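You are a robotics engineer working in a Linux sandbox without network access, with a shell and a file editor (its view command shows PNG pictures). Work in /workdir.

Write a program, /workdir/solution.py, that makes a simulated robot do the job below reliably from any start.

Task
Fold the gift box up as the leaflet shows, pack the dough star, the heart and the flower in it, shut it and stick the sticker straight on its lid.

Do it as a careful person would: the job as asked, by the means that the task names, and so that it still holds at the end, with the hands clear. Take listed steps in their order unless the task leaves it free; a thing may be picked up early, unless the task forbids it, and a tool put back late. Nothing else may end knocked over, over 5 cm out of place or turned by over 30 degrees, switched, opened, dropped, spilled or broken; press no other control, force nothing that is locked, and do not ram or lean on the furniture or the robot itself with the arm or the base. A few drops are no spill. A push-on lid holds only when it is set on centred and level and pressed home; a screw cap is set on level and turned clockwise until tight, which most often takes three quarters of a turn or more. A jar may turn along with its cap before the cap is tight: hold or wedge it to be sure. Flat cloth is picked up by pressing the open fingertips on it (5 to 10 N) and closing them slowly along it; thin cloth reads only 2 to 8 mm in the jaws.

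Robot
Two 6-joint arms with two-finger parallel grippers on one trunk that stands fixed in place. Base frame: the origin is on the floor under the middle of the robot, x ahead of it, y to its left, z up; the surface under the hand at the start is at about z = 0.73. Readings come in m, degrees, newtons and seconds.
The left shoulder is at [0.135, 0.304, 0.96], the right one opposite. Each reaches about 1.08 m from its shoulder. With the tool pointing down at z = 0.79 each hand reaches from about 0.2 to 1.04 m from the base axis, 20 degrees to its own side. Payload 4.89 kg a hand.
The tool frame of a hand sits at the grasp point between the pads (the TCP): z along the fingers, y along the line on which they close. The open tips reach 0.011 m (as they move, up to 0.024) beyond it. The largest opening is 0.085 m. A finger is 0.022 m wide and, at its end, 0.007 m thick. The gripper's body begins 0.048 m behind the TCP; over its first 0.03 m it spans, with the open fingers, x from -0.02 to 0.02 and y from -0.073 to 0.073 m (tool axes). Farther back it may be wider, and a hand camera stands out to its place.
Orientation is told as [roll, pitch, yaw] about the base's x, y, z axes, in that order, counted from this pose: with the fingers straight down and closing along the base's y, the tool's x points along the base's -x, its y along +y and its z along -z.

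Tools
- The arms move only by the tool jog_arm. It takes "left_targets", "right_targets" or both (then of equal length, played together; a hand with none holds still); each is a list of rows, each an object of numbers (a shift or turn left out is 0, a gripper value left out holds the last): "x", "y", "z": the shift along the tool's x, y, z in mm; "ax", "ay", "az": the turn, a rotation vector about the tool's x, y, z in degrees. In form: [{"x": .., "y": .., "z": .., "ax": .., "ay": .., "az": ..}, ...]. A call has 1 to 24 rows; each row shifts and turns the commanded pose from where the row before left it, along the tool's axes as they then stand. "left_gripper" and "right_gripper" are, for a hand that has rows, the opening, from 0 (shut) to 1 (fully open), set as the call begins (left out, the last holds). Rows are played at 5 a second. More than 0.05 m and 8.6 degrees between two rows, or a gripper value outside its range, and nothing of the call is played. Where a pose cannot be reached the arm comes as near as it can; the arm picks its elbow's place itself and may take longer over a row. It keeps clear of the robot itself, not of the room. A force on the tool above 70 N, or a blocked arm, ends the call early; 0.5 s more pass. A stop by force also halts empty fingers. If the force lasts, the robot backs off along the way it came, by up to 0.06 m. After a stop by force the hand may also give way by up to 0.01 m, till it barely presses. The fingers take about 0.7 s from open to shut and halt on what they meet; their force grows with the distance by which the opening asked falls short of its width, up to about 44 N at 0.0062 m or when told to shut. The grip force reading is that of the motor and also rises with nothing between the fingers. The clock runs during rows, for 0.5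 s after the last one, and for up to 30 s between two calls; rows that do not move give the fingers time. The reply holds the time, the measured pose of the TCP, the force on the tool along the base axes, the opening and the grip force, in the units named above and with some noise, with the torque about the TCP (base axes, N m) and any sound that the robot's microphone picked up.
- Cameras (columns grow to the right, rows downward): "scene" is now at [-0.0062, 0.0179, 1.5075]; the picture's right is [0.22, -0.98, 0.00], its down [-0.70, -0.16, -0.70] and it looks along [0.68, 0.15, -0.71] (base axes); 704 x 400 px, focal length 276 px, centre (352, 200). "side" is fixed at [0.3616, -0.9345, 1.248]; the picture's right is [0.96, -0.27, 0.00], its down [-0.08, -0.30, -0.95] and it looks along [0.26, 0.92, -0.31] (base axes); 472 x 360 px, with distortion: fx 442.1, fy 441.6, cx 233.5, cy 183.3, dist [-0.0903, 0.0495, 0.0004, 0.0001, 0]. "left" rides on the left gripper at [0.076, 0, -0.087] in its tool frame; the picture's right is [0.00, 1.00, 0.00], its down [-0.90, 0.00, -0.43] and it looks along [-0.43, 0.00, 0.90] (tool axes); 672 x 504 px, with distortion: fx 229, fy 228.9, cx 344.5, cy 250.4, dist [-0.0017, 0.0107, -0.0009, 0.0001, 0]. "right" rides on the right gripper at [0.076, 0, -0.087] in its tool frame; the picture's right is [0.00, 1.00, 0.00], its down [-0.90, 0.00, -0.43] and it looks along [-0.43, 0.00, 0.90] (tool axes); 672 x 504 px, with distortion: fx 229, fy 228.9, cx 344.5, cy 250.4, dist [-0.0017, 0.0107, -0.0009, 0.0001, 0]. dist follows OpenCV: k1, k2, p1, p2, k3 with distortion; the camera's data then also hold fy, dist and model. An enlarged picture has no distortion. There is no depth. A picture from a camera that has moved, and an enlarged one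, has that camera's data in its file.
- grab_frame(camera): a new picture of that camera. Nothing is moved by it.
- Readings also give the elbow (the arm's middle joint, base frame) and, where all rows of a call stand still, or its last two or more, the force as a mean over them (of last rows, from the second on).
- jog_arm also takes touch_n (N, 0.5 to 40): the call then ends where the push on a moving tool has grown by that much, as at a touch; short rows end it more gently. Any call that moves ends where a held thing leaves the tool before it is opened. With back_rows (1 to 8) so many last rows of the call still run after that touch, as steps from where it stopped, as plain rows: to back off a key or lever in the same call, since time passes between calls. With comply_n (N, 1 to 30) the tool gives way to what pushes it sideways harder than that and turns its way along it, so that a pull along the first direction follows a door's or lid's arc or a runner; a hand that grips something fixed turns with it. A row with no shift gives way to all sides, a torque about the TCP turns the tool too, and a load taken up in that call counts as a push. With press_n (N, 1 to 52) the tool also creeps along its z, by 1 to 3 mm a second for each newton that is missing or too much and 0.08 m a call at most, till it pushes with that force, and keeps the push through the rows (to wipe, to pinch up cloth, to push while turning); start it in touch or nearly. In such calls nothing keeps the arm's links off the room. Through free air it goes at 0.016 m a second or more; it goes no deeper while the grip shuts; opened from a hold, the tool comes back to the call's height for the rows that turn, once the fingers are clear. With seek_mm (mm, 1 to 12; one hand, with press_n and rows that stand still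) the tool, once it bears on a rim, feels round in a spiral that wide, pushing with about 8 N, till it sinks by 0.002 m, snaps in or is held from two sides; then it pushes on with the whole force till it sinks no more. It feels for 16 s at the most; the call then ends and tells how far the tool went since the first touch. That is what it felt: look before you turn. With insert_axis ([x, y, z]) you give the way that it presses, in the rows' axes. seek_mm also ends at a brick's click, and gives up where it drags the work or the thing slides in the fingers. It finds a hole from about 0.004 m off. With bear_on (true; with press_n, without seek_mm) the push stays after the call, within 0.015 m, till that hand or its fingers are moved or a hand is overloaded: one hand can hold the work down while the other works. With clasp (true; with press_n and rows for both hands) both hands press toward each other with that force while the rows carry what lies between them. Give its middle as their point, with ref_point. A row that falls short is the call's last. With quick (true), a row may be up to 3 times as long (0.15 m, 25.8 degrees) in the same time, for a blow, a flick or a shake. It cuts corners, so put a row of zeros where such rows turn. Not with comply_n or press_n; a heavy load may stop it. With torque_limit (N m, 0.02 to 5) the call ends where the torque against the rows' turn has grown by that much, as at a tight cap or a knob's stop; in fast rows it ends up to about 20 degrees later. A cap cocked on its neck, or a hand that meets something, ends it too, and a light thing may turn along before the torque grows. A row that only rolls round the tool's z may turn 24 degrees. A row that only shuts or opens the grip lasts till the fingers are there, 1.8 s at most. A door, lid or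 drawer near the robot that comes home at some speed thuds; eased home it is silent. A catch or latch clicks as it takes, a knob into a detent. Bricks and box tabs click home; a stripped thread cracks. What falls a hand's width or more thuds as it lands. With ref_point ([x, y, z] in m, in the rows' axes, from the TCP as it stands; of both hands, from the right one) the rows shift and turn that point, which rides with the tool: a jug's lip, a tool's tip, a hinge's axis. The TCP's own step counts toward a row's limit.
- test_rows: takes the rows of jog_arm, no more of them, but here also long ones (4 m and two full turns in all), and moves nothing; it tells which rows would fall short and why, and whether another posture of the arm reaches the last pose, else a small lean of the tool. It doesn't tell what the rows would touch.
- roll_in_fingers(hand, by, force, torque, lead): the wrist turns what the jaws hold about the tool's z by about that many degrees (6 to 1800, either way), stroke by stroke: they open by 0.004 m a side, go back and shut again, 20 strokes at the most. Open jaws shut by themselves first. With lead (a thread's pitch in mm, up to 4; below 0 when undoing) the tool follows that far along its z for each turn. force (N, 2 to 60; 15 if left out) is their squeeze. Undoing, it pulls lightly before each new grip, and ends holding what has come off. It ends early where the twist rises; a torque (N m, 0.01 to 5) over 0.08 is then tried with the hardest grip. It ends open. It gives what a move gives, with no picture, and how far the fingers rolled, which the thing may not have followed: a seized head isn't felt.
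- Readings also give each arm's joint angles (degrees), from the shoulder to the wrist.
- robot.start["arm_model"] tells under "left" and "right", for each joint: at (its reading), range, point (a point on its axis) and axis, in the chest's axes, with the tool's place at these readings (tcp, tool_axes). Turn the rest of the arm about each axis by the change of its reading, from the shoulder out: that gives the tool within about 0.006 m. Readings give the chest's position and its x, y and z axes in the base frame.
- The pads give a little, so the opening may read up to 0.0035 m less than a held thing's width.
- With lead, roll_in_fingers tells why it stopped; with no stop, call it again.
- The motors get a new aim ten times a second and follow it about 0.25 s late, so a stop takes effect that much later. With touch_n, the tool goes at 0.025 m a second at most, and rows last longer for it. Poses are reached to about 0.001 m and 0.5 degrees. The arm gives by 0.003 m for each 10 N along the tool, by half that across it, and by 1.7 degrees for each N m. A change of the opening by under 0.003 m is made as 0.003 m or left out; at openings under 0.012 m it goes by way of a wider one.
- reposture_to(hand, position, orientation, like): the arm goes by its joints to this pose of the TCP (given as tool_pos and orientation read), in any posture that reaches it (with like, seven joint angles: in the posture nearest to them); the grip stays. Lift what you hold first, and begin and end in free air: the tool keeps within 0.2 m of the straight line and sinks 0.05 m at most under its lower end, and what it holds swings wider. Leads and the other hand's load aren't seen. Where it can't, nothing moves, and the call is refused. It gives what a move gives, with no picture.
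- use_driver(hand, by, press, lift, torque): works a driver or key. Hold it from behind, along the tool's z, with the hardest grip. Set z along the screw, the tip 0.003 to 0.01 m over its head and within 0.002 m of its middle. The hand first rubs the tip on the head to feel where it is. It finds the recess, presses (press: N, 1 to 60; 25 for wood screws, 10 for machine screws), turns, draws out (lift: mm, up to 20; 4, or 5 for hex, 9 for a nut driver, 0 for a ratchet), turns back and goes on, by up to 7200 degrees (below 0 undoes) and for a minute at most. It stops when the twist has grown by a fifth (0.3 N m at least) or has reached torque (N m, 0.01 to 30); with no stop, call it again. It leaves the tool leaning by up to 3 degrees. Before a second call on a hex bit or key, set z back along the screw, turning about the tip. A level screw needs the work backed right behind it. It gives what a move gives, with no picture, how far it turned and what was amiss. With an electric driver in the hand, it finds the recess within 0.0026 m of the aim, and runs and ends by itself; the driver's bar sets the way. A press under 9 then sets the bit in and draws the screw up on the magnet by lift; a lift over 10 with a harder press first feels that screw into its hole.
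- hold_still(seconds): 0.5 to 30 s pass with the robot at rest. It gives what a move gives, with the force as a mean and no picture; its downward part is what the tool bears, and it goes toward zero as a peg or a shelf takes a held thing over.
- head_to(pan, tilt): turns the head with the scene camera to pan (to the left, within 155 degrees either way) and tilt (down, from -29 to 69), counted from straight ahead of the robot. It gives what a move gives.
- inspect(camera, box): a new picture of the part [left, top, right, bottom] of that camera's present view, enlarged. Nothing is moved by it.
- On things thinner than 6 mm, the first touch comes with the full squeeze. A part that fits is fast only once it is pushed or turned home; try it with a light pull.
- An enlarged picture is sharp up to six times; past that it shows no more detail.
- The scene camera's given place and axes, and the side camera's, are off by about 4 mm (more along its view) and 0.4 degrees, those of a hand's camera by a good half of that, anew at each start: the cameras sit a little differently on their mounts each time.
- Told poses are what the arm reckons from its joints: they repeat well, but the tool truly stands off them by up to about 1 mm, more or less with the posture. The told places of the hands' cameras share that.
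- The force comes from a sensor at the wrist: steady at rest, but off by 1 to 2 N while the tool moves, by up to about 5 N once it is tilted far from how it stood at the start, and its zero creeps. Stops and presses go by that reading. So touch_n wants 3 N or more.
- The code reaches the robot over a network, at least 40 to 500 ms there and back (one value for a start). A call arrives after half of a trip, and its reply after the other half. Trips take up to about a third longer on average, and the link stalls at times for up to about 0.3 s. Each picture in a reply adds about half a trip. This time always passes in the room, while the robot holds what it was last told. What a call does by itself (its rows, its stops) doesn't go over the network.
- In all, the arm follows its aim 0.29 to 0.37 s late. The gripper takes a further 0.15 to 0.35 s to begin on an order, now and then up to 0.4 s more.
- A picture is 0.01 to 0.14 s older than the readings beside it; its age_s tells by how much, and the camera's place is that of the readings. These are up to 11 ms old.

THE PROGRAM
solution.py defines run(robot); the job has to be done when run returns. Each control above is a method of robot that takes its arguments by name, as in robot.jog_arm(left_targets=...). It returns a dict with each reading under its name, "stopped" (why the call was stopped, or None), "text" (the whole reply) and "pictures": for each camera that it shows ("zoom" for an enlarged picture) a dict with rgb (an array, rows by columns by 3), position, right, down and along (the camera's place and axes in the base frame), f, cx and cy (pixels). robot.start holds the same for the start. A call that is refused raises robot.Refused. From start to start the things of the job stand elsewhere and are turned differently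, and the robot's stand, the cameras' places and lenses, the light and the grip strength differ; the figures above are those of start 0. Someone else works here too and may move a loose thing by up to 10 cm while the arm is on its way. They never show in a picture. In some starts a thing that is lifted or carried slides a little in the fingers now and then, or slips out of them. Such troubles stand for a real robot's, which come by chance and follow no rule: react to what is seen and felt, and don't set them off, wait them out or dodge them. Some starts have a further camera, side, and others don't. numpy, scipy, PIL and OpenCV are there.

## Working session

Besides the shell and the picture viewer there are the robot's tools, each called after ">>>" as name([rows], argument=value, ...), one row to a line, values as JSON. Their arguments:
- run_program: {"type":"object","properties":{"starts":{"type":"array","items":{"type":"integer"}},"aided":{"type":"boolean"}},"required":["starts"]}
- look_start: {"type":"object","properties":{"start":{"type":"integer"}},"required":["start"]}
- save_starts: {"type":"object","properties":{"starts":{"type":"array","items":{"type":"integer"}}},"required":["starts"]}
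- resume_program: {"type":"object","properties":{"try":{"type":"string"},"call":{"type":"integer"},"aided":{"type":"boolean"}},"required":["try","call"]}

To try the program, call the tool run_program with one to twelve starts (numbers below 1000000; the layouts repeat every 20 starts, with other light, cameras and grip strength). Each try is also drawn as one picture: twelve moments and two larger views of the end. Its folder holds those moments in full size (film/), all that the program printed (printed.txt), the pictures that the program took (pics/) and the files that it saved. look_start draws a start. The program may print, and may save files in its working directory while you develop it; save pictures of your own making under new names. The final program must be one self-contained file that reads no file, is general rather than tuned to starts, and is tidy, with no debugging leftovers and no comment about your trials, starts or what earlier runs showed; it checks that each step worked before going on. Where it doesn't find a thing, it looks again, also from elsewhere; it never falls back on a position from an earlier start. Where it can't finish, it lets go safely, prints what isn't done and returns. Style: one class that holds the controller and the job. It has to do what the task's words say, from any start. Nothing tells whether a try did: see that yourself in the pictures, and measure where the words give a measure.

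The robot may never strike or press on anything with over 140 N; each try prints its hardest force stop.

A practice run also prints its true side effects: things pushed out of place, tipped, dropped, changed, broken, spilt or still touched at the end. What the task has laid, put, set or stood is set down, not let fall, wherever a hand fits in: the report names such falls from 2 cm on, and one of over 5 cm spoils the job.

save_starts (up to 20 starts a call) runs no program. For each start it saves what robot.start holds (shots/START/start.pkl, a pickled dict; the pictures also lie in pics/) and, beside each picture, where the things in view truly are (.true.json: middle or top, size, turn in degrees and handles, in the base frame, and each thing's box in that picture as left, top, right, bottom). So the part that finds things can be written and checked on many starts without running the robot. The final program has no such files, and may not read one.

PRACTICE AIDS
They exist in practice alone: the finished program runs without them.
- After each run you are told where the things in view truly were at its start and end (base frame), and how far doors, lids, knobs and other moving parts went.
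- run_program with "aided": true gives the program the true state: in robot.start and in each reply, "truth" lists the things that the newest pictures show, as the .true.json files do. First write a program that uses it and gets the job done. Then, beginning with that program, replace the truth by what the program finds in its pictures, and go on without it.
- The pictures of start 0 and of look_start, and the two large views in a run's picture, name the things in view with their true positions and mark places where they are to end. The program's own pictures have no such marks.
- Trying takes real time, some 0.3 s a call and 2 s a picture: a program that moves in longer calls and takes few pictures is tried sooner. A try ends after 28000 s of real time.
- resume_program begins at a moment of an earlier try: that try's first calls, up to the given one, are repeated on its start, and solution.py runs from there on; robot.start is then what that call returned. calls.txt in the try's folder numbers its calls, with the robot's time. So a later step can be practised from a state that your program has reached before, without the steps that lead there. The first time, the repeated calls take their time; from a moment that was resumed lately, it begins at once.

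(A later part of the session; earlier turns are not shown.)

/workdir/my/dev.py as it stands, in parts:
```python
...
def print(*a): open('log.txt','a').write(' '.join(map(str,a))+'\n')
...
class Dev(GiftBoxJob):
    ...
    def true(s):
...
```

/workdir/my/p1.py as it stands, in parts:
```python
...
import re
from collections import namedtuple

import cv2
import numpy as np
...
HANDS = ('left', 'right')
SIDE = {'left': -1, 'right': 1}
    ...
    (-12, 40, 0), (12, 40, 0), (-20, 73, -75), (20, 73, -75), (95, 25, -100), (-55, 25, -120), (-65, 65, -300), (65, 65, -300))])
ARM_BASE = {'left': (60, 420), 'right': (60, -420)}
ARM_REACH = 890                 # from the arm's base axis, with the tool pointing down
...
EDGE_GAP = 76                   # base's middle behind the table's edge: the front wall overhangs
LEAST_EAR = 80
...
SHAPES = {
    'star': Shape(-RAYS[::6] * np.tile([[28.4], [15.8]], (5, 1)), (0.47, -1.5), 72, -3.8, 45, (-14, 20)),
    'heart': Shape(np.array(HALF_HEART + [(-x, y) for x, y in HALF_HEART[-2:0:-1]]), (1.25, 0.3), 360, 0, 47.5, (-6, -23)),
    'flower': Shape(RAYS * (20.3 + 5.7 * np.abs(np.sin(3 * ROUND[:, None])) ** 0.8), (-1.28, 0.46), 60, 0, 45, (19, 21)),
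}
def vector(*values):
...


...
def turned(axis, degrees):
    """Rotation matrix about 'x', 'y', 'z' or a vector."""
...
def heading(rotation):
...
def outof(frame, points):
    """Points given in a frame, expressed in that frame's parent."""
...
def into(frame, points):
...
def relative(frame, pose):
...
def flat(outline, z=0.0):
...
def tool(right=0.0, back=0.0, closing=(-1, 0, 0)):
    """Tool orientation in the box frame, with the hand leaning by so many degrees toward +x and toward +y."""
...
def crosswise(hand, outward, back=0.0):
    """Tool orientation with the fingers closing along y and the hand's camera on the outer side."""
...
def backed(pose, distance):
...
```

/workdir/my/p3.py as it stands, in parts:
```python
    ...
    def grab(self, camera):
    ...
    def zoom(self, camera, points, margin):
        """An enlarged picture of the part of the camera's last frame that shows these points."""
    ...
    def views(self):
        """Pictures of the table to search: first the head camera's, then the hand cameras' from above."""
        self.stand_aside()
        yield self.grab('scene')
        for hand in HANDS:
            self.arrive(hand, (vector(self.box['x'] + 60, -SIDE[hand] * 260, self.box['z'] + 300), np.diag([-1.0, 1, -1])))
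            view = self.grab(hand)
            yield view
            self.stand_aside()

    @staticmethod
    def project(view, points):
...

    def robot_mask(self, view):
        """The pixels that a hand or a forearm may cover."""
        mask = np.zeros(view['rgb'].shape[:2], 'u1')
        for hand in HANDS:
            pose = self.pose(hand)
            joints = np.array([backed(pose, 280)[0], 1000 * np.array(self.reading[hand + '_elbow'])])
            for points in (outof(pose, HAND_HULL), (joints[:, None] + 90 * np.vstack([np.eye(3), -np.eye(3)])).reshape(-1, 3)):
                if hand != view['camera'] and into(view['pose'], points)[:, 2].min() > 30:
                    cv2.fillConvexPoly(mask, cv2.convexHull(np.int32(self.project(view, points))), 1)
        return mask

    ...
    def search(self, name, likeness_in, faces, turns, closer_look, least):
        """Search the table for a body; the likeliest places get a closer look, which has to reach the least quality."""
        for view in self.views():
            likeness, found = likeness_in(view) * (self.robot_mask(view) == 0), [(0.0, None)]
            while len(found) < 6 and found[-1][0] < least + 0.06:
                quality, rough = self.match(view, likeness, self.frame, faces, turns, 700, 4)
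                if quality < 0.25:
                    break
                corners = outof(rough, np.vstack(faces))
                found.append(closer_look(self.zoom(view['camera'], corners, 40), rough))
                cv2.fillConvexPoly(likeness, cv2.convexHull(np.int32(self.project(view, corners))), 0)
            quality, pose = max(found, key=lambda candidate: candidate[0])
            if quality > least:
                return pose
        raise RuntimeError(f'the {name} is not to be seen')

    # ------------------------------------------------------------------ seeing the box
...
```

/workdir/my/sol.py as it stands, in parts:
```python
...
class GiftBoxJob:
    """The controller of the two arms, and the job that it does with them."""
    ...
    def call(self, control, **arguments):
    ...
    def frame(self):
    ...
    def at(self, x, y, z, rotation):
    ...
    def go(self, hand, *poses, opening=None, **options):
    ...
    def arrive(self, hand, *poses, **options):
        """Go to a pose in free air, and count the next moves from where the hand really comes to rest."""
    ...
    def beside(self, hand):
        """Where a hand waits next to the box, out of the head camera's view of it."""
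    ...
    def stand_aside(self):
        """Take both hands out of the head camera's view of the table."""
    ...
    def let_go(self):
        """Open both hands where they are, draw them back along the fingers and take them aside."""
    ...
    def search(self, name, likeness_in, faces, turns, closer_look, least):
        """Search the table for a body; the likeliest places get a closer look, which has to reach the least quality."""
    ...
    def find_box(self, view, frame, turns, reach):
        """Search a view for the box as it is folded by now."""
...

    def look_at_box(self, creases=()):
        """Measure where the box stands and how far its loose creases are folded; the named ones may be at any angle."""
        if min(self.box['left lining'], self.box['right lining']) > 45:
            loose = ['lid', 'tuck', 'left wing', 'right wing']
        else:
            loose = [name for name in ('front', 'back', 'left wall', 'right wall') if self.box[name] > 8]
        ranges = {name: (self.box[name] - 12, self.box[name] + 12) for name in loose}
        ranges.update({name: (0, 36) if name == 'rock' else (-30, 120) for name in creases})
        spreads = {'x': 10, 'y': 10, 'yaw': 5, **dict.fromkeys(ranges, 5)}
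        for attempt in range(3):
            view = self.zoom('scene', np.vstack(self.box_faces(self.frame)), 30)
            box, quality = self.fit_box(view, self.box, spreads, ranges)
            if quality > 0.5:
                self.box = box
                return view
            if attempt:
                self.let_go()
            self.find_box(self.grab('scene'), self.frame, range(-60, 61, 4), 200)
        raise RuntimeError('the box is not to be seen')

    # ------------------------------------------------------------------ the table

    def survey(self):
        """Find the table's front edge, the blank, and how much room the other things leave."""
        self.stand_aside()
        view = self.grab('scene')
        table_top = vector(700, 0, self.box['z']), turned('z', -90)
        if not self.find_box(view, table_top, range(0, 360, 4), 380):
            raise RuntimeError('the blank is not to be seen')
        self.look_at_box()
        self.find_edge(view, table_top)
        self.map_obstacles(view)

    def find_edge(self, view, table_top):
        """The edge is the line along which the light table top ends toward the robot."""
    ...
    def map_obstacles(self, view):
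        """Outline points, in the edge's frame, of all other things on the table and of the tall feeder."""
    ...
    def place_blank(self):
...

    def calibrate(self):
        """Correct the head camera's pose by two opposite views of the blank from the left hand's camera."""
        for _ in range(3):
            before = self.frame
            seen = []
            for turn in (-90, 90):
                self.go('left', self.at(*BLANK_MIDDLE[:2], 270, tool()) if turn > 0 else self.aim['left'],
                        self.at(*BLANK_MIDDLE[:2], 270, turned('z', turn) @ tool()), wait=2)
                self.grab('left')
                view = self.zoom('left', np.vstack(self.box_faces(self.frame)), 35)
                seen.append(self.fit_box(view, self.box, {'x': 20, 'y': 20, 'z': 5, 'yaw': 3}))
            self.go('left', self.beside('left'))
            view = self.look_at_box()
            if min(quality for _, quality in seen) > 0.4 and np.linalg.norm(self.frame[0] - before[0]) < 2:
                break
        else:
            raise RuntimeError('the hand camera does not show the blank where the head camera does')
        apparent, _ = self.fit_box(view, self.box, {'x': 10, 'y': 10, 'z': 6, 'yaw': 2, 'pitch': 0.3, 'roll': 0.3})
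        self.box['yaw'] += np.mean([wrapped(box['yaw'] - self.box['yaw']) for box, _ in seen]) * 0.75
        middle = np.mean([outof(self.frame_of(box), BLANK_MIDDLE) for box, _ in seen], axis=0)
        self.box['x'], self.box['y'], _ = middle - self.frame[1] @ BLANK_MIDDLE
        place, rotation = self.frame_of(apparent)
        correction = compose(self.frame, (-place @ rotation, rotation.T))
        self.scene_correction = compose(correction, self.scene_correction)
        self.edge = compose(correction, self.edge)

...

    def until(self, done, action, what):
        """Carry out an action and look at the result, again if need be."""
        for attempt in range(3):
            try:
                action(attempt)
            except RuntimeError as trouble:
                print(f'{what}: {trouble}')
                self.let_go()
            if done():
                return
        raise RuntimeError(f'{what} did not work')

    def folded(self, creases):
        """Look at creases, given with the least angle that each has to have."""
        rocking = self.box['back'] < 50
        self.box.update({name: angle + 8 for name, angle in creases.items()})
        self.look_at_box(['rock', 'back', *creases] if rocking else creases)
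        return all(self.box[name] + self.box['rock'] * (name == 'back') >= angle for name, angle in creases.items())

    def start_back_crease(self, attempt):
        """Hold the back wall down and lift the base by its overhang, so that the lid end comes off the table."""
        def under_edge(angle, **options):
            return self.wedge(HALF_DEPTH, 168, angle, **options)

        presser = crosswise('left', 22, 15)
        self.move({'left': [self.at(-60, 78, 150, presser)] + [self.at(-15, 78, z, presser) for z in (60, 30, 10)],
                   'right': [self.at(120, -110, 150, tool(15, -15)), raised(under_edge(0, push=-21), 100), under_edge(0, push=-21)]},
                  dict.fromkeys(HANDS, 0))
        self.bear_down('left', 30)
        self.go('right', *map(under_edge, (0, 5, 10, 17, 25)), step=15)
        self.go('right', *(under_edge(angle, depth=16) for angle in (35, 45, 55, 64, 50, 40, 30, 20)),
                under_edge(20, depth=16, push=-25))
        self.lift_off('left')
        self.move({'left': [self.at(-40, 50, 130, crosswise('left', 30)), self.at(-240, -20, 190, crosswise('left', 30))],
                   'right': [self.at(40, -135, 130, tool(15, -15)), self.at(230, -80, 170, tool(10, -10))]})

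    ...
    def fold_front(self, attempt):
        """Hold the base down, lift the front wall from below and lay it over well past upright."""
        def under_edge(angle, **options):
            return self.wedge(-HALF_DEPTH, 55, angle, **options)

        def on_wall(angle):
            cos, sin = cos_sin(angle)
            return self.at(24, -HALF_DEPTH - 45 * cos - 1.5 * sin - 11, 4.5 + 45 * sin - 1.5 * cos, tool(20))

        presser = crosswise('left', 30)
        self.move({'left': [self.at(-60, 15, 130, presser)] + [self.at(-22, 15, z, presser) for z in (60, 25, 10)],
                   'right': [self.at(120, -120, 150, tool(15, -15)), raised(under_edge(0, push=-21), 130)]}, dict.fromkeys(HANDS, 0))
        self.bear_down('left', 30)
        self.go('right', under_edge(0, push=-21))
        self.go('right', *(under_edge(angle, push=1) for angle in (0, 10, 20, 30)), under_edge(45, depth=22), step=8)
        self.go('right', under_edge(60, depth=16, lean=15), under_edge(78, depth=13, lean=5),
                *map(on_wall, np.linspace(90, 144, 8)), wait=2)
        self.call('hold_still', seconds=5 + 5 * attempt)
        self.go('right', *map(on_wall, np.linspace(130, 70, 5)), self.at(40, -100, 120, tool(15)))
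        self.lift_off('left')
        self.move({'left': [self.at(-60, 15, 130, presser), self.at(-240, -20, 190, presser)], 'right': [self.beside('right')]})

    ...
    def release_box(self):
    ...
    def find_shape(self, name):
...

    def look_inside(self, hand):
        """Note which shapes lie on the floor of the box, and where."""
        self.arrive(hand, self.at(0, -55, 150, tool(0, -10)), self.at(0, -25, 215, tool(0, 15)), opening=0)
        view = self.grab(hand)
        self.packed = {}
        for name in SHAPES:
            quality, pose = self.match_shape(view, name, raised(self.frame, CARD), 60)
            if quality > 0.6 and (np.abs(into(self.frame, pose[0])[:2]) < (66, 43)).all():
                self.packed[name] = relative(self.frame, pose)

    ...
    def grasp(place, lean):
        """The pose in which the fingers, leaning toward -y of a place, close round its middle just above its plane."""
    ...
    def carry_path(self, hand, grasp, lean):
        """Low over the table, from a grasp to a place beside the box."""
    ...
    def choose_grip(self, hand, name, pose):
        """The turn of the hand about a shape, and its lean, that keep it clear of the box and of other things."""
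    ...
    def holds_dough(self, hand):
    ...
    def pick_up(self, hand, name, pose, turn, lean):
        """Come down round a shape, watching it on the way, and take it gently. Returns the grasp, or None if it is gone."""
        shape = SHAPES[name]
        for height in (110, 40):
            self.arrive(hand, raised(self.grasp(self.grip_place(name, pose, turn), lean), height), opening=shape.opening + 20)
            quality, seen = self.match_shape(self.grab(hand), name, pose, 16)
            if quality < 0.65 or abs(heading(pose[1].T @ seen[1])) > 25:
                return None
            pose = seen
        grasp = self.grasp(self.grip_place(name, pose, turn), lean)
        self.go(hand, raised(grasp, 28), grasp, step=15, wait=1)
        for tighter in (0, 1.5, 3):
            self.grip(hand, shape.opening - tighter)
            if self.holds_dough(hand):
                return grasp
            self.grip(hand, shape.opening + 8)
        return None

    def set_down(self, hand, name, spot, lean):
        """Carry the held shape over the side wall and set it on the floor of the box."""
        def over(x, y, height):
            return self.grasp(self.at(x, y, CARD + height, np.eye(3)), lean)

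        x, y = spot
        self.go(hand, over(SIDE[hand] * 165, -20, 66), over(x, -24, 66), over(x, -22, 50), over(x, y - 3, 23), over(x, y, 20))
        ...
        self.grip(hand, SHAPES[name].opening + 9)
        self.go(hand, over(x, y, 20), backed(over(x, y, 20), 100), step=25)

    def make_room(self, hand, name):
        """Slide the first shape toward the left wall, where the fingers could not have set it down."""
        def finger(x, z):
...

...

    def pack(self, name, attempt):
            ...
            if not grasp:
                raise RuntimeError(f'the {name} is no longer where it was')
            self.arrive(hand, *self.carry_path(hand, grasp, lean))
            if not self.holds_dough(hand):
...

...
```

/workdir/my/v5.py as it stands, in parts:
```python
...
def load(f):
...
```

View /workdir/my/a.png

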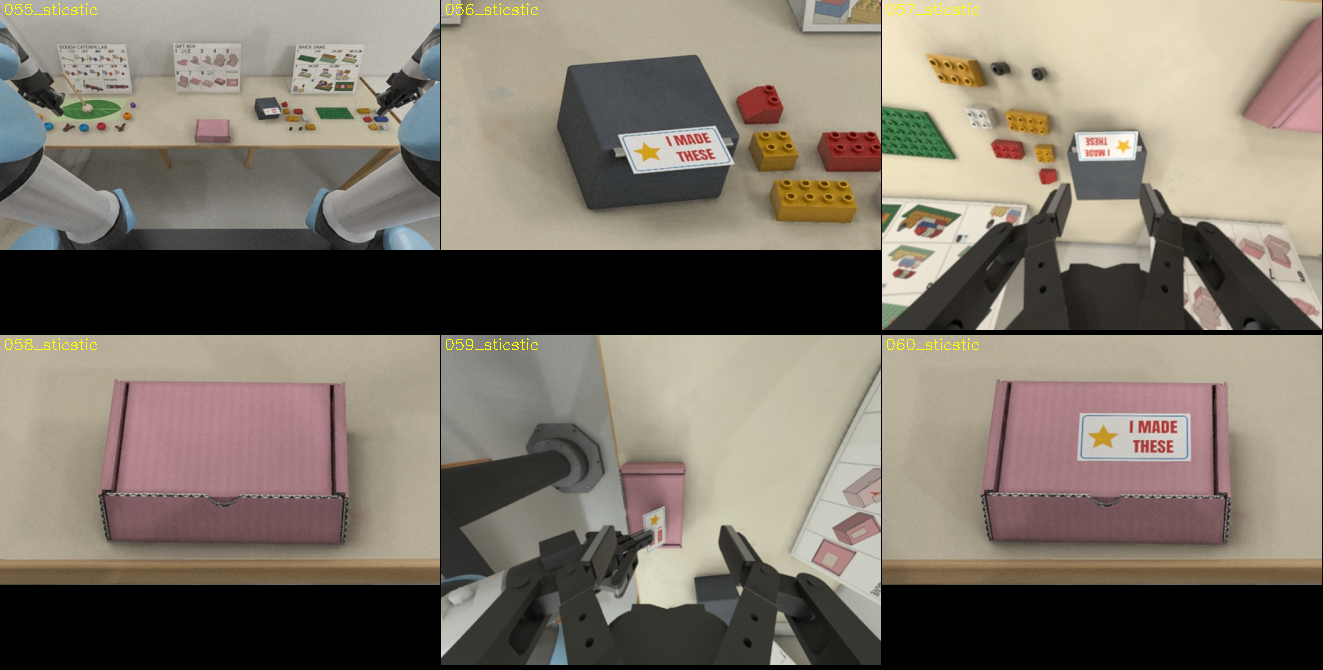

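```bash
cd /workdir
python - <<'E'
s=open('my/p1.py').read()
s=s.replace("from collections import namedtuple\n","from collections import namedtuple\nfrom functools import partial\n")
open('my/p1.py','w').write(s)

s=open('my/p3.py').read()
s=s.replace('''        self.stand_aside()
        yield self.grab('scene')
        for hand in HANDS:
            self.arrive(hand, (vector(self.box['x'] + 60, -SIDE[hand] * 260, self.box['z'] + 300), np.diag([-1.0, 1, -1])))
            view = self.grab(hand)
            yield view
            self.stand_aside()
''','''        self.stand_aside()
        yield self.grab('scene')
        for hand in HANDS:
            self.stand_aside()
            self.arrive(hand, (vector(self.box['x'] + 60, -SIDE[hand] * 260, self.box['z'] + 300), STRAIGHT_DOWN))
            yield self.grab(hand)
''')
s=s.replace('''        for view in self.views():
            likeness, found = likeness_in(view) * (self.robot_mask(view) == 0), [(0.0, None)]
''','''        table = outof(self.edge, flat([(x, y) for x in range(-800, 801, 200) for y in (0, 550)]))
        for view in self.views():
            likeness = likeness_in(view) * (self.covered(view, table) > self.robot_mask(view))
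            found = [(0.0, None)]
''')
s=s.replace('''                cv2.fillConvexPoly(likeness, cv2.convexHull(np.int32(self.project(view, corners))), 0)
''','''                likeness *= 1 - self.covered(view, corners)
''')
s=s.replace('''            if quality > least:
                return pose
''','''            if quality > least:
                self.stand_aside()
                return pose
''')
s=s.replace('''    def robot_mask(self, view):''','''    def covered(self, view, corners):
        """The pixels that a convex body covers."""
        return cv2.fillConvexPoly(np.zeros(view['rgb'].shape[:2], 'u1'), cv2.convexHull(np.int32(self.project(view, corners))), 1)

    def robot_mask(self, view):''')
s=s.replace("cv2.fillConvexPoly(mask, cv2.convexHull(np.int32(self.project(view, points))), 1)","mask |= self.covered(view, points)")
s=s.replace('''            if attempt:
                self.let_go()
            self.find_box(self.grab('scene'), self.frame, range(-60, 61, 4), 200)
''','''            if attempt:
                self.let_go()
                self.search_box(self.frame, range(-60, 61, 4), 200)
            else:
                self.find_box(self.grab('scene'), self.frame, range(-60, 61, 4), 200)
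''')
s=s.replace('''    def look_at_box(''','''    def search_box(self, frame, turns, reach):
        """Find the box with the hands out of the way; if only a hand's camera shows it, turn the head toward it."""
        for view in self.views():
            if self.find_box(view, frame, turns, reach):
                break
        else:
            raise RuntimeError('the box is not to be seen')
        if view['camera'] != 'scene':
            self.stand_aside()
            x, y, z = self.frame[0] - self.frames['scene']['pose'][0]
            self.call('head_to', pan=float(np.degrees(np.arctan2(y, x))), tilt=float(np.degrees(np.arctan2(-z, np.hypot(x, y)))))
            self.grab('scene')

    def look_at_box(''')
open('my/p3.py','w').write(s)

s=open('my/p3b.py').read()
s=s.replace('''        self.stand_aside()
        view = self.grab('scene')
        table_top = vector(700, 0, self.box['z']), turned('z', -90)
        if not self.find_box(view, table_top, range(0, 360, 4), 380):
            raise RuntimeError('the blank is not to be seen')
        self.look_at_box()
        self.find_edge(view, table_top)
        self.map_obstacles(view)
''','''        table_top = vector(700, 0, self.box['z']), turned('z', -90)
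        self.search_box(table_top, range(0, 360, 4), 380)
        self.look_at_box()
        self.find_edge(self.frames['scene'], table_top)
        self.map_obstacles(self.frames['scene'])
''')
open('my/p3b.py','w').write(s)

s=open('my/p1.py').read()
s=s.replace("ARM_BASE =","STRAIGHT_DOWN = np.diag([-1.0, 1, -1])\nARM_BASE =")
open('my/p1.py','w').write(s)
s=open('my/p2.py').read()
s=s.replace("np.diag([-1.0, 1, -1])","STRAIGHT_DOWN")
open('my/p2.py','w').write(s)

s=open('my/p4.py').read()
s=s.replace('''    def calibrate(self):''','''    def keep_at_edge(self):
        """Bring the blank back to the table's edge if it has been moved."""
        place, rotation = relative(self.edge, self.frame)
        if abs(place[1] - EDGE_GAP) > 10 or abs(heading(rotation)) > 6:
            self.place_blank()

    def calibrate(self):''')
open('my/p4.py','w').write(s)

s=open('my/p5.py').read()
a=s.index("    def until("); b=s.index("    def folded(")
s=s[:a]+s[b:]
s=s.replace("        presser = crosswise('left', 22, 15)\n","        self.keep_at_edge()\n        presser = crosswise('left', 22, 15)\n")
s=s.replace("        presser = crosswise('left', 30)\n","        self.keep_at_edge()\n        presser = crosswise('left', 30)\n")
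open('my/p5.py','w').write(s)

s=open('my/p6.py').read()
s=s.replace('''    def look_inside(self, hand):''','''    def look_inside(self):''')
s=s.replace('''        self.arrive(hand, self.at(0, -55, 150, tool(0, -10)), self.at(0, -25, 215, tool(0, 15)), opening=0)
        view = self.grab(hand)
''','''        self.arrive('left', self.at(-30, -50, 200, tool()), self.at(0, -25, 215, tool(0, 15)), opening=0)
        view = self.grab('left')
''')
s=s.replace("self.go(hand, over(x, y, 20), backed(over(x, y, 20), 100), step=25)","self.go(hand, over(x, y, 20), backed(over(x, y, 20), 100), step=25)\n        self.go(hand, self.beside(hand))")
a=s.index("    def make_room(")
s=s[:a]+'''    def make_room(self, name):
        """Slide the first shape toward the left wall, where the fingers could not have set it down."""
        def finger(x, z):
            return self.at(x, y, z, tool(0, -22))

        start, y, _ = self.packed[name][0]
        if -35 < start < 0 and 0 < y < 28:
            self.go('left', self.at(0, -55, 150, tool(0, -10)), backed(finger(start + 40, 32), 90), finger(start + 40, 32),
                    finger(start + 40, 12), opening=0)
            self.go('left', finger(-15, 12), step=8, wait=1)
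            self.go('left', finger(-5, 13), finger(-5, 30), backed(finger(-5, 30), 100))
            self.look_inside()

    def pack(self, name, attempt):
        self.release_box()
        pose = self.find_shape(name)
        self.look_at_box()
        x, y, _ = into(self.frame, pose[0])
        if abs(x) < 90 and abs(y) < 60:
            raise RuntimeError(f'the {name} does not lie flat in the box')
        hand = 'left' if x < 0 else 'right'
        turn, lean, spot = self.choose_grip(hand, name, pose)
        self.arrive(hand, *self.carry_path(hand, self.pick_up(hand, name, pose, turn, lean), lean))
        self.look_at_box()
        if not self.holds_dough(hand):
            raise RuntimeError(f'the {name} has slipped out of the fingers')
        self.set_down(hand, name, spot, lean)

    def is_packed(self, name):
        self.look_at_box()
        self.look_inside()
        if list(self.packed) == [name]:
            self.make_room(name)
        self.go('left', self.at(-150, -50, 230, tool()), self.beside('left'))
        return name in self.packed
'''
s=s.replace("Returns the grasp, or None if it is gone.","Returns the grasp.")
s=s.replace("                return None\n","                raise RuntimeError(f'the {name} is no longer where it was')\n")
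s=s.replace("        return None\n","        raise RuntimeError(f'the fingers do not feel the {name}')\n")
open('my/p6.py','w').write(s)
E
cat > my/p8.py <<'E'

    # ------------------------------------------------------------------ the job

    def until(self, done, action, attempts=4):
        """Carry out an action and check its result, again if need be."""
        for attempt in range(attempts):
            try:
                action(attempt)
            except (RuntimeError, self.robot.Refused) as trouble:
                print(f'Letting go to look again: {trouble}.')
                self.let_go()
            if done():
                return
        raise RuntimeError(f'{attempts} attempts did not do it')

    def steps(self):
        """What there is to do, in the leaflet's order."""
        def fold(action, creases, *hand):
            return partial(self.until, partial(self.folded, creases), partial(action, *hand))

        steps = [("bring the blank to the table's edge", self.place_blank),
                 ('calibrate the head camera', self.calibrate),
                 ('start the back crease', fold(self.start_back_crease, {'back': 12})),
                 ('fold the front wall', fold(self.fold_front, {'front': 72})),
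                 ('fold the back wall', fold(self.fold_back, {'back': 80, 'left back ear': -30, 'right back ear': -30}))]
        for hand in HANDS[::-1]:
            ears = {f'{hand} {end} ear': LEAST_EAR for end in ('front', 'back')}
            steps.append((f'fold the {hand} ears', fold(self.fold_ears, ears, hand)))
        for hand in HANDS:
            steps.append((f'start the {hand} crease', fold(self.start_side_crease, {f'{hand} wall': 12}, hand)))
            steps.append((f'fold the {hand} side', fold(self.fold_side, {f'{hand} wall': 84}, hand)))
        steps.append(('fold the tuck', fold(self.fold_tuck, {'tuck': 50})))
        for hand in HANDS[::-1]:
            steps.append((f'fold the {hand} wing', fold(self.fold_wing, {f'{hand} wing': 75}, hand)))
        for name in SHAPES:
            steps.append((f'pack the {name}', partial(self.until, partial(self.is_packed, name), partial(self.pack, name), 6)))
        return steps + [('shut the box', partial(self.until, self.is_shut, self.shut)),
                        ('stick the sticker on', partial(self.until, self.is_stuck, self.stick))]

    def run(self):
        steps = self.steps()
        try:
            while steps:
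                steps[0][1]()
                steps.pop(0)
            self.stand_aside()
            print('The box is folded, packed, shut and labelled.')
        except (RuntimeError, self.robot.Refused) as trouble:
            print(f"Stopped: {trouble}. Not done: {', '.join(what for what, _ in steps) or 'nothing'}.")
            with suppress(RuntimeError, self.robot.Refused):
                self.let_go()


def run(robot):
    GiftBoxJob(robot).run()
E
sed -i 's/^from functools import partial/from contextlib import suppress\nfrom functools import partial/' my/p1.py
python - <<'E'
import json,glob
N=set()
for f in glob.glob('/workdir/shots/3/pics/*.true.json'):
    t=json.load(open(f)); t=t.get('things',t) if isinstance(t,dict) else t
    N|={(e['name'],tuple(e['centre'])) for e in t if not e['name'].startswith('gift box ') and 'brick' not in e['name'] and 'bead' not in e['name']}
print(N)
E
cat > my/x.py <<'E'
_pb=Dev.place_blank
def pb(s):
    _pb(s); s.tag='leaf'; s.zoom('scene',outof(s.edge,[(-170,490,0),(170,520,120)]),5); s.tag='more'
Dev.place_blank=pb
E
my/mk x; python -m pyflakes my/sol.py 2>/dev/null | head
```

```text
{('leg piece', (0.629, 0.499, 0.735)), ('dough star', (0.665, 0.351, 0.739)), ('heart', (0.76, 0.276, 0.739)), ('gift box', (0.649, 0.024, 0.731)), ('sticker', (0.847, -0.273, 0.805)), ('flower', (0.918, 0.359, 0.739))}
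```

>>> run_program(starts=[0,1,2,3,4,5], aided=true)

```text
start 0: the program ran to its end; ended at 0 s after 0 calls; force stops 0; side effects: none; picture: runs/050_start0/film.png
truly, at the start (base frame, m): gift box middle [0.629, 0.135, 0.731], turned -76.0 degrees; dough star middle [0.602, 0.493, 0.739], turned 108.0 degrees; gift box inside top [0.633, 0.136, 0.733], turned -76.0 degrees; heart middle [0.852, 0.459, 0.739], turned 79.0 degrees; flower middle [0.61, 0.393, 0.739], turned -91.0 degrees; sticker middle [0.746, -0.132, 0.805], turned -103.0 degrees; gift box right front ear middle [0.575, 0.009, 0.731], turned to -0.0 degrees (shut 90.0, open 0.0); leg piece middle [0.629, 0.599, 0.735], turned 25.0 degrees; dough bead middle [0.63, 0.7, 0.748], turned 90.0 degrees; gift box right outer wall middle [0.657, 0.023, 0.731], turned to -0.0 degrees (shut 90.0, open 0.0); gift box front wall middle [0.548, 0.115, 0.731], turned to 0.0 degrees (shut 90.0, open 0.0); gift box right wall top middle [0.665, -0.007, 0.731], turned to 0.0 degrees (shut 90.0, open 0.0); dough bead middle [0.71, 0.585, 0.748], turned 90.0 degrees; gift box right inner wall middle [0.672, -0.037, 0.731], turned to 0.0 degrees (shut 90.0, open 0.0); gift box right back ear middle [0.736, 0.049, 0.731], turned to 0.0 degrees (shut 90.0, open 0.0); dough bead middle [0.62, 0.79, 0.748], turned 90.0 degrees
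truly, at the end (base frame, m): gift box middle [0.629, 0.135, 0.731], turned -76.0 degrees; dough star middle [0.602, 0.493, 0.739], turned 108.0 degrees; gift box inside top [0.633, 0.136, 0.733], turned -76.0 degrees; heart middle [0.852, 0.459, 0.739], turned 79.0 degrees; flower middle [0.61, 0.393, 0.739], turned -91.0 degrees; sticker middle [0.746, -0.132, 0.805], turned -103.0 degrees; gift box right front ear middle [0.575, 0.009, 0.731], turned to -0.0 degrees (shut 90.0, open 0.0); leg piece middle [0.629, 0.599, 0.735], turned 25.0 degrees; dough bead middle [0.63, 0.7, 0.748], turned 90.0 degrees; gift box right outer wall middle [0.657, 0.023, 0.731], turned to -0.0 degrees (shut 90.0, open 0.0); gift box front wall middle [0.548, 0.115, 0.731], turned to 0.0 degrees (shut 90.0, open 0.0); gift box right wall top middle [0.665, -0.007, 0.731], turned to 0.0 degrees (shut 90.0, open 0.0); dough bead middle [0.71, 0.585, 0.748], turned 90.0 degrees; gift box right inner wall middle [0.672, -0.037, 0.731], turned to 0.0 degrees (shut 90.0, open 0.0); gift box right back ear middle [0.736, 0.049, 0.731], turned to 0.0 degrees (shut 90.0, open 0.0); dough bead middle [0.62, 0.79, 0.748], turned 90.0 degrees
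truly, parts that move: gift box right front ear turns from 90 (shut) to 0 (open) degrees: -0 at the start, -0 to -0 on the way, -0 at the end; gift box right outer wall turns from 90 (shut) to 0 (open) degrees: -0 at the start, -0 to -0 on the way, -0 at the end; gift box front wall turns from 90 (shut) to 0 (open) degrees: 0 at the start, 0 to 0 on the way, 0 at the end; gift box right wall top turns from 90 (shut) to 0 (open) degrees: 0 at the start, 0 to 0 on the way, 0 at the end; gift box right inner wall turns from 90 (shut) to 0 (open) degrees: 0 at the start, 0 to 0 on the way, 0 at the end; gift box right back ear turns from 90 (shut) to 0 (open) degrees: 0 at the start, 0 to 0 on the way, 0 at the end

start 1: the program ran to its end; ended at 0 s after 0 calls; force stops 0; side effects: none; picture: runs/050_start1/film.png
truly, at the start (base frame, m): gift box middle [0.571, -0.043, 0.731], turned -105.0 degrees; dough star middle [0.54, 0.266, 0.739], turned -55.0 degrees; gift box inside top [0.575, -0.044, 0.733], turned -105.0 degrees; heart middle [0.85, 0.325, 0.739], turned -35.0 degrees; flower middle [0.636, 0.213, 0.739], turned -166.0 degrees; sticker middle [0.703, -0.315, 0.805], turned -117.0 degrees; sticker feeder middle [0.757, -0.342, 0.767], turned -117.0 degrees; dough bead middle [0.66, 0.435, 0.748], turned 90.0 degrees; gift box right lid wing middle [0.708, -0.181, 0.731], turned to 0.0 degrees (shut 90.0, open 0.0); leg piece middle [0.579, 0.449, 0.735], turned 25.0 degrees; gift box right back ear middle [0.622, -0.171, 0.731], turned to 0.0 degrees (shut 90.0, open 0.0); tail knob middle [0.76, 0.435, 0.747], turned -90.0 degrees; gift box lid middle [0.732, -0.087, 0.731], turned to -0.0 degrees (shut 90.0, open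 0.0); gift box right inner wall middle [0.525, -0.214, 0.731], turned to 0.0 degrees (shut 90.0, open 0.0); dough bead middle [0.58, 0.55, 0.748], turned 90.0 degrees; gift box right wall top middle [0.533, -0.185, 0.731], turned to 0.0 degrees (shut 90.0, open 0.0)
truly, at the end (base frame, m): gift box middle [0.571, -0.043, 0.731], turned -105.0 degrees; dough star middle [0.54, 0.266, 0.739], turned -55.0 degrees; gift box inside top [0.575, -0.044, 0.733], turned -105.0 degrees; heart middle [0.85, 0.325, 0.739], turned -35.0 degrees; flower middle [0.636, 0.213, 0.739], turned -166.0 degrees; sticker middle [0.703, -0.315, 0.805], turned -117.0 degrees; sticker feeder middle [0.757, -0.342, 0.767], turned -117.0 degrees; dough bead middle [0.66, 0.435, 0.748], turned 90.0 degrees; gift box right lid wing middle [0.708, -0.181, 0.731], turned to 0.0 degrees (shut 90.0, open 0.0); leg piece middle [0.579, 0.449, 0.735], turned 25.0 degrees; gift box right back ear middle [0.622, -0.171, 0.731], turned to 0.0 degrees (shut 90.0, open 0.0); tail knob middle [0.76, 0.435, 0.747], turned -90.0 degrees; gift box lid middle [0.732, -0.087, 0.731], turned to -0.0 degrees (shut 90.0, open 0.0); gift box right inner wall middle [0.525, -0.214, 0.731], turned to 0.0 degrees (shut 90.0, open 0.0); dough bead middle [0.58, 0.55, 0.748], turned 90.0 degrees; gift box right wall top middle [0.533, -0.185, 0.731], turned to 0.0 degrees (shut 90.0, open 0.0)
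truly, parts that move: gift box right lid wing turns from 90 (shut) to 0 (open) degrees: 0 at the start, 0 to 0 on the way, 0 at the end; gift box right back ear turns from 90 (shut) to 0 (open) degrees: 0 at the start, 0 to 0 on the way, 0 at the end; gift box lid turns from 90 (shut) to 0 (open) degrees: -0 at the start, -0 to -0 on the way, -0 at the end; gift box right inner wall turns from 90 (shut) to 0 (open) degrees: 0 at the start, 0 to 0 on the way, 0 at the end; gift box right wall top turns from 90 (shut) to 0 (open) degrees: 0 at the start, 0 to 0 on the way, 0 at the end

start 2: the program ran to its end; ended at 0 s after 0 calls; force stops 0; side effects: none; picture: runs/050_start2/film.png
truly, at the start (base frame, m): gift box middle [0.819, 0.128, 0.731], turned 118.0 degrees; dough star middle [0.622, 0.478, 0.739], turned -169.0 degrees; gift box inside top [0.816, 0.126, 0.733], turned 118.0 degrees; heart middle [0.855, 0.464, 0.739], turned 146.0 degrees; flower middle [0.675, 0.385, 0.739], turned -168.0 degrees; sticker middle [0.822, -0.215, 0.805], turned -61.0 degrees; gift box tuck flap middle [0.603, 0.012, 0.731], turned to -0.0 degrees (shut 90.0, open 0.0); gift box left lid wing middle [0.718, -0.037, 0.731], turned to 0.0 degrees (shut 90.0, open 0.0); gift box lid middle [0.673, 0.049, 0.731], turned to -0.0 degrees (shut 90.0, open 0.0); leg piece middle [0.679, 0.599, 0.735], turned 25.0 degrees; gift box right lid wing middle [0.626, 0.134, 0.731], turned to 0.0 degrees (shut 90.0, open 0.0); gift box back wall middle [0.745, 0.088, 0.731], turned to -0.0 degrees (shut 90.0, open 0.0); dough bead middle [0.76, 0.585, 0.748], turned 90.0 degrees; gift box left back ear middle [0.798, -0.007, 0.731], turned to 0.0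 degrees (shut 90.0, open 0.0); dough bead middle [0.68, 0.7, 0.748], turned 90.0 degrees; black round brick middle [0.667, -0.337, 0.742], turned -92.0 degrees
truly, at the end (base frame, m): gift box middle [0.819, 0.128, 0.731], turned 118.0 degrees; dough star middle [0.622, 0.478, 0.739], turned -169.0 degrees; gift box inside top [0.816, 0.126, 0.733], turned 118.0 degrees; heart middle [0.855, 0.464, 0.739], turned 146.0 degrees; flower middle [0.675, 0.385, 0.739], turned -168.0 degrees; sticker middle [0.822, -0.215, 0.805], turned -61.0 degrees; gift box tuck flap middle [0.603, 0.012, 0.731], turned to -0.0 degrees (shut 90.0, open 0.0); gift box left lid wing middle [0.718, -0.037, 0.731], turned to 0.0 degrees (shut 90.0, open 0.0); gift box lid middle [0.673, 0.049, 0.731], turned to -0.0 degrees (shut 90.0, open 0.0); leg piece middle [0.679, 0.599, 0.735], turned 25.0 degrees; gift box right lid wing middle [0.626, 0.134, 0.731], turned to 0.0 degrees (shut 90.0, open 0.0); gift box back wall middle [0.745, 0.088, 0.731], turned to -0.0 degrees (shut 90.0, open 0.0); dough bead middle [0.76, 0.585, 0.748], turned 90.0 degrees; gift box left back ear middle [0.798, -0.007, 0.731], turned to 0.0 degrees (shut 90.0, open 0.0); dough bead middle [0.68, 0.7, 0.748], turned 90.0 degrees; black round brick middle [0.667, -0.337, 0.742], turned -92.0 degrees
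truly, parts that move: gift box tuck flap turns from 90 (shut) to 0 (open) degrees: -0 at the start, -0 to -0 on the way, -0 at the end; gift box left lid wing turns from 90 (shut) to 0 (open) degrees: 0 at the start, 0 to 0 on the way, 0 at the end; gift box lid turns from 90 (shut) to 0 (open) degrees: -0 at the start, -0 to -0 on the way, -0 at the end; gift box right lid wing turns from 90 (shut) to 0 (open) degrees: 0 at the start, 0 to 0 on the way, 0 at the end; gift box back wall turns from 90 (shut) to 0 (open) degrees: -0 at the start, -0 to -0 on the way, -0 at the end; gift box left back ear turns from 90 (shut) to 0 (open) degrees: 0 at the start, 0 to 0 on the way, 0 at the end

start 3: the program ran to its end; ended at 0 s after 0 calls; force stops 0; side effects: none; picture: runs/050_start3/film.png
truly, at the start (base frame, m): gift box middle [0.649, 0.024, 0.731], turned -80.0 degrees; dough star middle [0.665, 0.351, 0.739], turned -47.0 degrees; gift box inside top [0.653, 0.024, 0.733], turned -80.0 degrees; heart middle [0.76, 0.276, 0.739], turned -90.0 degrees; flower middle [0.918, 0.359, 0.739], turned -170.0 degrees; sticker middle [0.847, -0.273, 0.805], turned -109.0 degrees; gift box right front ear middle [0.585, -0.098, 0.731], turned to -0.0 degrees (shut 90.0, open 0.0); gift box front wall middle [0.566, 0.01, 0.731], turned to 0.0 degrees (shut 90.0, open 0.0); gift box right outer wall middle [0.668, -0.091, 0.731], turned to -0.0 degrees (shut 90.0, open 0.0); gift box right wall top middle [0.673, -0.121, 0.731], turned to 0.0 degrees (shut 90.0, open 0.0); gift box right inner wall middle [0.678, -0.151, 0.731], turned to 0.0 degrees (shut 90.0, open 0.0); leg piece middle [0.629, 0.499, 0.735], turned 25.0 degrees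; gift box right back ear middle [0.748, -0.071, 0.731], turned to 0.0 degrees (shut 90.0, open 0.0); dough bead middle [0.71, 0.485, 0.748], turned 90.0 degrees; gift box left front ear middle [0.549, 0.118, 0.731], turned to -0.0 degrees (shut 90.0, open 0.0); gift box back wall middle [0.732, 0.038, 0.731], turned to -0.0 degrees (shut 90.0, open 0.0)
truly, at the end (base frame, m): gift box middle [0.649, 0.024, 0.731], turned -80.0 degrees; dough star middle [0.665, 0.351, 0.739], turned -47.0 degrees; gift box inside top [0.653, 0.024, 0.733], turned -80.0 degrees; heart middle [0.76, 0.276, 0.739], turned -90.0 degrees; flower middle [0.918, 0.359, 0.739], turned -170.0 degrees; sticker middle [0.847, -0.273, 0.805], turned -109.0 degrees; gift box right front ear middle [0.585, -0.098, 0.731], turned to -0.0 degrees (shut 90.0, open 0.0); gift box front wall middle [0.566, 0.01, 0.731], turned to 0.0 degrees (shut 90.0, open 0.0); gift box right outer wall middle [0.668, -0.091, 0.731], turned to -0.0 degrees (shut 90.0, open 0.0); gift box right wall top middle [0.673, -0.121, 0.731], turned to 0.0 degrees (shut 90.0, open 0.0); gift box right inner wall middle [0.678, -0.151, 0.731], turned to 0.0 degrees (shut 90.0, open 0.0); leg piece middle [0.629, 0.499, 0.735], turned 25.0 degrees; gift box right back ear middle [0.748, -0.071, 0.731], turned to 0.0 degrees (shut 90.0, open 0.0); dough bead middle [0.71, 0.485, 0.748], turned 90.0 degrees; gift box left front ear middle [0.549, 0.118, 0.731], turned to -0.0 degrees (shut 90.0, open 0.0); gift box back wall middle [0.732, 0.038, 0.731], turned to -0.0 degrees (shut 90.0, open 0.0)
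truly, parts that move: gift box right front ear turns from 90 (shut) to 0 (open) degrees: -0 at the start, -0 to -0 on the way, -0 at the end; gift box front wall turns from 90 (shut) to 0 (open) degrees: 0 at the start, 0 to 0 on the way, 0 at the end; gift box right outer wall turns from 90 (shut) to 0 (open) degrees: -0 at the start, -0 to -0 on the way, -0 at the end; gift box right wall top turns from 90 (shut) to 0 (open) degrees: 0 at the start, 0 to 0 on the way, 0 at the end; gift box right inner wall turns from 90 (shut) to 0 (open) degrees: 0 at the start, 0 to 0 on the way, 0 at the end; gift box right back ear turns from 90 (shut) to 0 (open) degrees: 0 at the start, 0 to 0 on the way, 0 at the end; gift box left front ear turns from 90 (shut) to 0 (open) degrees: -0 at the start, -0 to -0 on the way, -0 at the end; gift box back wall turns from 90 (shut) to 0 (open) degrees: -0 at the start, -0 to -0 on the way, -0 at the end

start 4: the program ran to its end; ended at 0 s after 0 calls; force stops 0; side effects: none; picture: runs/050_start4/film.png
truly, at the start (base frame, m): gift box middle [0.559, 0.153, 0.731], turned -125.0 degrees; dough star middle [0.643, 0.407, 0.739], turned -177.0 degrees; gift box inside top [0.562, 0.151, 0.733], turned -125.0 degrees; heart middle [0.771, 0.218, 0.739], turned -115.0 degrees; flower middle [0.498, 0.378, 0.739], turned -39.0 degrees; sticker middle [0.662, -0.3, 0.805], turned -98.0 degrees; dough bead middle [0.53, 0.6, 0.748], turned 90.0 degrees; gift box right lid wing middle [0.639, -0.023, 0.731], turned to 0.0 degrees (shut 90.0, open 0.0); dough bead middle [0.61, 0.485, 0.748], turned 90.0 degrees; leg piece middle [0.529, 0.499, 0.735], turned 25.0 degrees; gift box right back ear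 middle [0.563, 0.016, 0.731], turned to 0.0 degrees (shut 90.0, open 0.0); dough bead middle [0.52, 0.69, 0.748], turned 90.0 degrees; tail knob middle [0.71, 0.485, 0.747], turned -90.0 degrees; gift box lid middle [0.695, 0.057, 0.731], turned to -0.0 degrees (shut 90.0, open 0.0); gift box tuck flap middle [0.759, 0.011, 0.731], turned to -0.0 degrees (shut 90.0, open 0.0); gift box back wall middle [0.628, 0.104, 0.731], turned to -0.0 degrees (shut 90.0, open 0.0)
truly, at the end (base frame, m): gift box middle [0.559, 0.153, 0.731], turned -125.0 degrees; dough star middle [0.643, 0.407, 0.739], turned -177.0 degrees; gift box inside top [0.562, 0.151, 0.733], turned -125.0 degrees; heart middle [0.771, 0.218, 0.739], turned -115.0 degrees; flower middle [0.498, 0.378, 0.739], turned -39.0 degrees; sticker middle [0.662, -0.3, 0.805], turned -98.0 degrees; dough bead middle [0.53, 0.6, 0.748], turned 90.0 degrees; gift box right lid wing middle [0.639, -0.023, 0.731], turned to 0.0 degrees (shut 90.0, open 0.0); dough bead middle [0.61, 0.485, 0.748], turned 90.0 degrees; leg piece middle [0.529, 0.499, 0.735], turned 25.0 degrees; gift box right back ear middle [0.563, 0.016, 0.731], turned to 0.0 degrees (shut 90.0, open 0.0); dough bead middle [0.52, 0.69, 0.748], turned 90.0 degrees; tail knob middle [0.71, 0.485, 0.747], turned -90.0 degrees; gift box lid middle [0.695, 0.057, 0.731], turned to -0.0 degrees (shut 90.0, open 0.0); gift box tuck flap middle [0.759, 0.011, 0.731], turned to -0.0 degrees (shut 90.0, open 0.0); gift box back wall middle [0.628, 0.104, 0.731], turned to -0.0 degrees (shut 90.0, open 0.0)
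truly, parts that move: gift box right lid wing turns from 90 (shut) to 0 (open) degrees: 0 at the start, 0 to 0 on the way, 0 at the end; gift box right back ear turns from 90 (shut) to 0 (open) degrees: 0 at the start, 0 to 0 on the way, 0 at the end; gift box lid turns from 90 (shut) to 0 (open) degrees: -0 at the start, -0 to -0 on the way, -0 at the end; gift box tuck flap turns from 90 (shut) to 0 (open) degrees: -0 at the start, -0 to -0 on the way, -0 at the end; gift box back wall turns from 90 (shut) to 0 (open) degrees: -0 at the start, -0 to -0 on the way, -0 at the end

start 5: the program ran to its end; ended at 0 s after 0 calls; force stops 0; side effects: none; picture: runs/050_start5/film.png
truly, at the start (base frame, m): gift box middle [0.457, 0.064, 0.731], turned -92.0 degrees; dough star middle [0.463, 0.375, 0.739], turned -78.0 degrees; gift box inside top [0.461, 0.064, 0.733], turned -92.0 degrees; heart middle [0.582, 0.286, 0.739], turned 91.0 degrees; flower middle [0.731, 0.275, 0.739], turned -64.0 degrees; sticker middle [0.618, -0.226, 0.805], turned -92.0 degrees; sticker feeder middle [0.678, -0.227, 0.767], turned -92.0 degrees; tail knob middle [0.66, 0.485, 0.747], turned -90.0 degrees; dough bead middle [0.56, 0.485, 0.748], turned 90.0 degrees; gift box right lid wing middle [0.622, -0.037, 0.731], turned to 0.0 degrees (shut 90.0, open 0.0); gift box right back ear middle [0.536, -0.047, 0.731], turned to 0.0 degrees (shut 90.0, open 0.0); leg piece middle [0.479, 0.499, 0.735], turned 25.0 degrees; gift box right inner wall middle [0.452, -0.113, 0.731], turned to 0.0 degrees (shut 90.0, open 0.0); gift box right wall top middle [0.453, -0.082, 0.731], turned to 0.0 degrees (shut 90.0, open 0.0); gift box lid middle [0.623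, 0.06, 0.731], turned to -0.0 degrees (shut 90.0, open 0.0); gift box right outer wall middle [0.454, -0.052, 0.731], turned to -0.0 degrees (shut 90.0, open 0.0)
truly, at the end (base frame, m): gift box middle [0.457, 0.064, 0.731], turned -92.0 degrees; dough star middle [0.463, 0.375, 0.739], turned -78.0 degrees; gift box inside top [0.461, 0.064, 0.733], turned -92.0 degrees; heart middle [0.582, 0.286, 0.739], turned 91.0 degrees; flower middle [0.731, 0.275, 0.739], turned -64.0 degrees; sticker middle [0.618, -0.226, 0.805], turned -92.0 degrees; sticker feeder middle [0.678, -0.227, 0.767], turned -92.0 degrees; tail knob middle [0.66, 0.485, 0.747], turned -90.0 degrees; dough bead middle [0.56, 0.485, 0.748], turned 90.0 degrees; gift box right lid wing middle [0.622, -0.037, 0.731], turned to 0.0 degrees (shut 90.0, open 0.0); gift box right back ear middle [0.536, -0.047, 0.731], turned to 0.0 degrees (shut 90.0, open 0.0); leg piece middle [0.479, 0.499, 0.735], turned 25.0 degrees; gift box right inner wall middle [0.452, -0.113, 0.731], turned to 0.0 degrees (shut 90.0, open 0.0); gift box right wall top middle [0.453, -0.082, 0.731], turned to 0.0 degrees (shut 90.0, open 0.0); gift box lid middle [0.623, 0.06, 0.731], turned to -0.0 degrees (shut 90.0, open 0.0); gift box right outer wall middle [0.454, -0.052, 0.731], turned to -0.0 degrees (shut 90.0, open 0.0)
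truly, parts that move: gift box right lid wing turns from 90 (shut) to 0 (open) degrees: 0 at the start, 0 to 0 on the way, 0 at the end; gift box right back ear turns from 90 (shut) to 0 (open) degrees: 0 at the start, 0 to 0 on the way, 0 at the end; gift box right inner wall turns from 90 (shut) to 0 (open) degrees: 0 at the start, 0 to 0 on the way, 0 at the end; gift box right wall top turns from 90 (shut) to 0 (open) degrees: 0 at the start, 0 to 0 on the way, 0 at the end; gift box lid turns from 90 (shut) to 0 (open) degrees: -0 at the start, -0 to -0 on the way, -0 at the end; gift box right outer wall turns from 90 (shut) to 0 (open) degrees: -0 at the start, -0 to -0 on the way, -0 at the end
```

```bash
cd /workdir; my/l 0 | tail -8; cat runs/050_start0/printed.txt | tail -5
```

```text
    self.survey()
    ~~~~~~~~~~~^^
  File "solution.py", line 554, in survey
    self.search_box(table_top, range(0, 360, 4), 380)
    ^^^^^^^^^^^^^^^
AttributeError: 'Dev' object has no attribute 'search_box'

end #0 t=0 
```

```bash
cd /workdir; cat > my/ed.py <<'E'
import glob
def R(a,b,n=1):
    fs=[f for f in sorted(glob.glob('/workdir/my/p[0-9]*.py'))+['/workdir/my/dev.py'] if a in open(f).read()]
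    c=sum(open(f).read().count(a) for f in fs)
    assert c==n,(c,a[:80])
    for f in fs:
        s=open(f).read(); open(f,'w').write(s.replace(a,b))
def M(name,new):
    "replace a whole method"
    import re
    fs=[f for f in sorted(glob.glob('/workdir/my/p[0-9]*.py')) if f'    def {name}(' in open(f).read()]
    assert len(fs)==1,(name,fs); s=open(fs[0]).read(); a=s.index(f'\n    def {name}(')+1
    m=re.search(r'\n\n(    def |    @|    # ---|\ndef )',s[a:]); b=a+m.start()+1 if m else len(s)
    open(fs[0],'w').write(s[:a]+new.strip('\n')+'\n'+s[b:] if new else s[:a-1]+s[b:])
E
python - <<'E'
import sys; sys.path.insert(0,'my'); from ed import *
R('''            if attempt:
                self.let_go()
            self.find_box(self.grab('scene'), self.frame, range(-60, 61, 4), 200)
''','''            if attempt:
                self.let_go()
                self.search_box(self.frame, range(-60, 61, 4), 200)
            else:
                self.find_box(self.grab('scene'), self.frame, range(-60, 61, 4), 200)
''')
R('''    def look_at_box(self''','''    def search_box(self, frame, turns, reach):
        """Find the box with the hands out of the way; if only a hand's camera shows it, turn the head toward it."""
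        for view in self.views():
            if self.find_box(view, frame, turns, reach):
                break
        else:
            raise RuntimeError('the box is not to be seen')
        if view['camera'] != 'scene':
            self.stand_aside()
            x, y, z = self.frame[0] - self.frames['scene']['pose'][0]
            self.call('head_to', pan=float(np.degrees(np.arctan2(y, x))), tilt=float(np.degrees(np.arctan2(-z, np.hypot(x, y)))))
            self.grab('scene')

    def look_at_box(self''')
E
cat >> my/mk <<'E'
import re,ast,builtins
S=open('my/sol.py').read(); G={}; exec(S,G)
bad={n for n in re.findall(r'self\.(\w+)',S) if not hasattr(G['GiftBoxJob'],n) and not re.search(rf'self\.{n}\b[^=\n(]* = ',S)}
t=ast.parse(S); bound={n.id for n in ast.walk(t) if isinstance(n,ast.Name) and isinstance(n.ctx,ast.Store)}|{n.arg for n in ast.walk(t) if isinstance(n,ast.arg)}|{n.name for n in ast.walk(t) if isinstance(n,(ast.FunctionDef,ast.ExceptHandler))}
bad|={n.id for n in ast.walk(t) if isinstance(n,ast.Name)}-bound-set(G)-set(dir(builtins))
un=[n for n in list(G)+list(vars(G['GiftBoxJob'])) if not n.startswith('__') and len(re.findall(rf'\b{n}\b',S))<2]
if bad or un: print('UNDEFINED',bad,'UNUSED',un)
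E
my/mk x; grep -n "def survey" -A8 my/sol.py | tail -6; grep -c "self.covered" my/sol.py
```

```text
569-        self.search_box(table_top, range(0, 360, 4), 380)
570-        self.look_at_box()
571-        self.find_edge(self.frames['scene'], table_top)
572-        self.map_obstacles(self.frames['scene'])
573-
574-    def find_edge(self, view, table_top):
3
```

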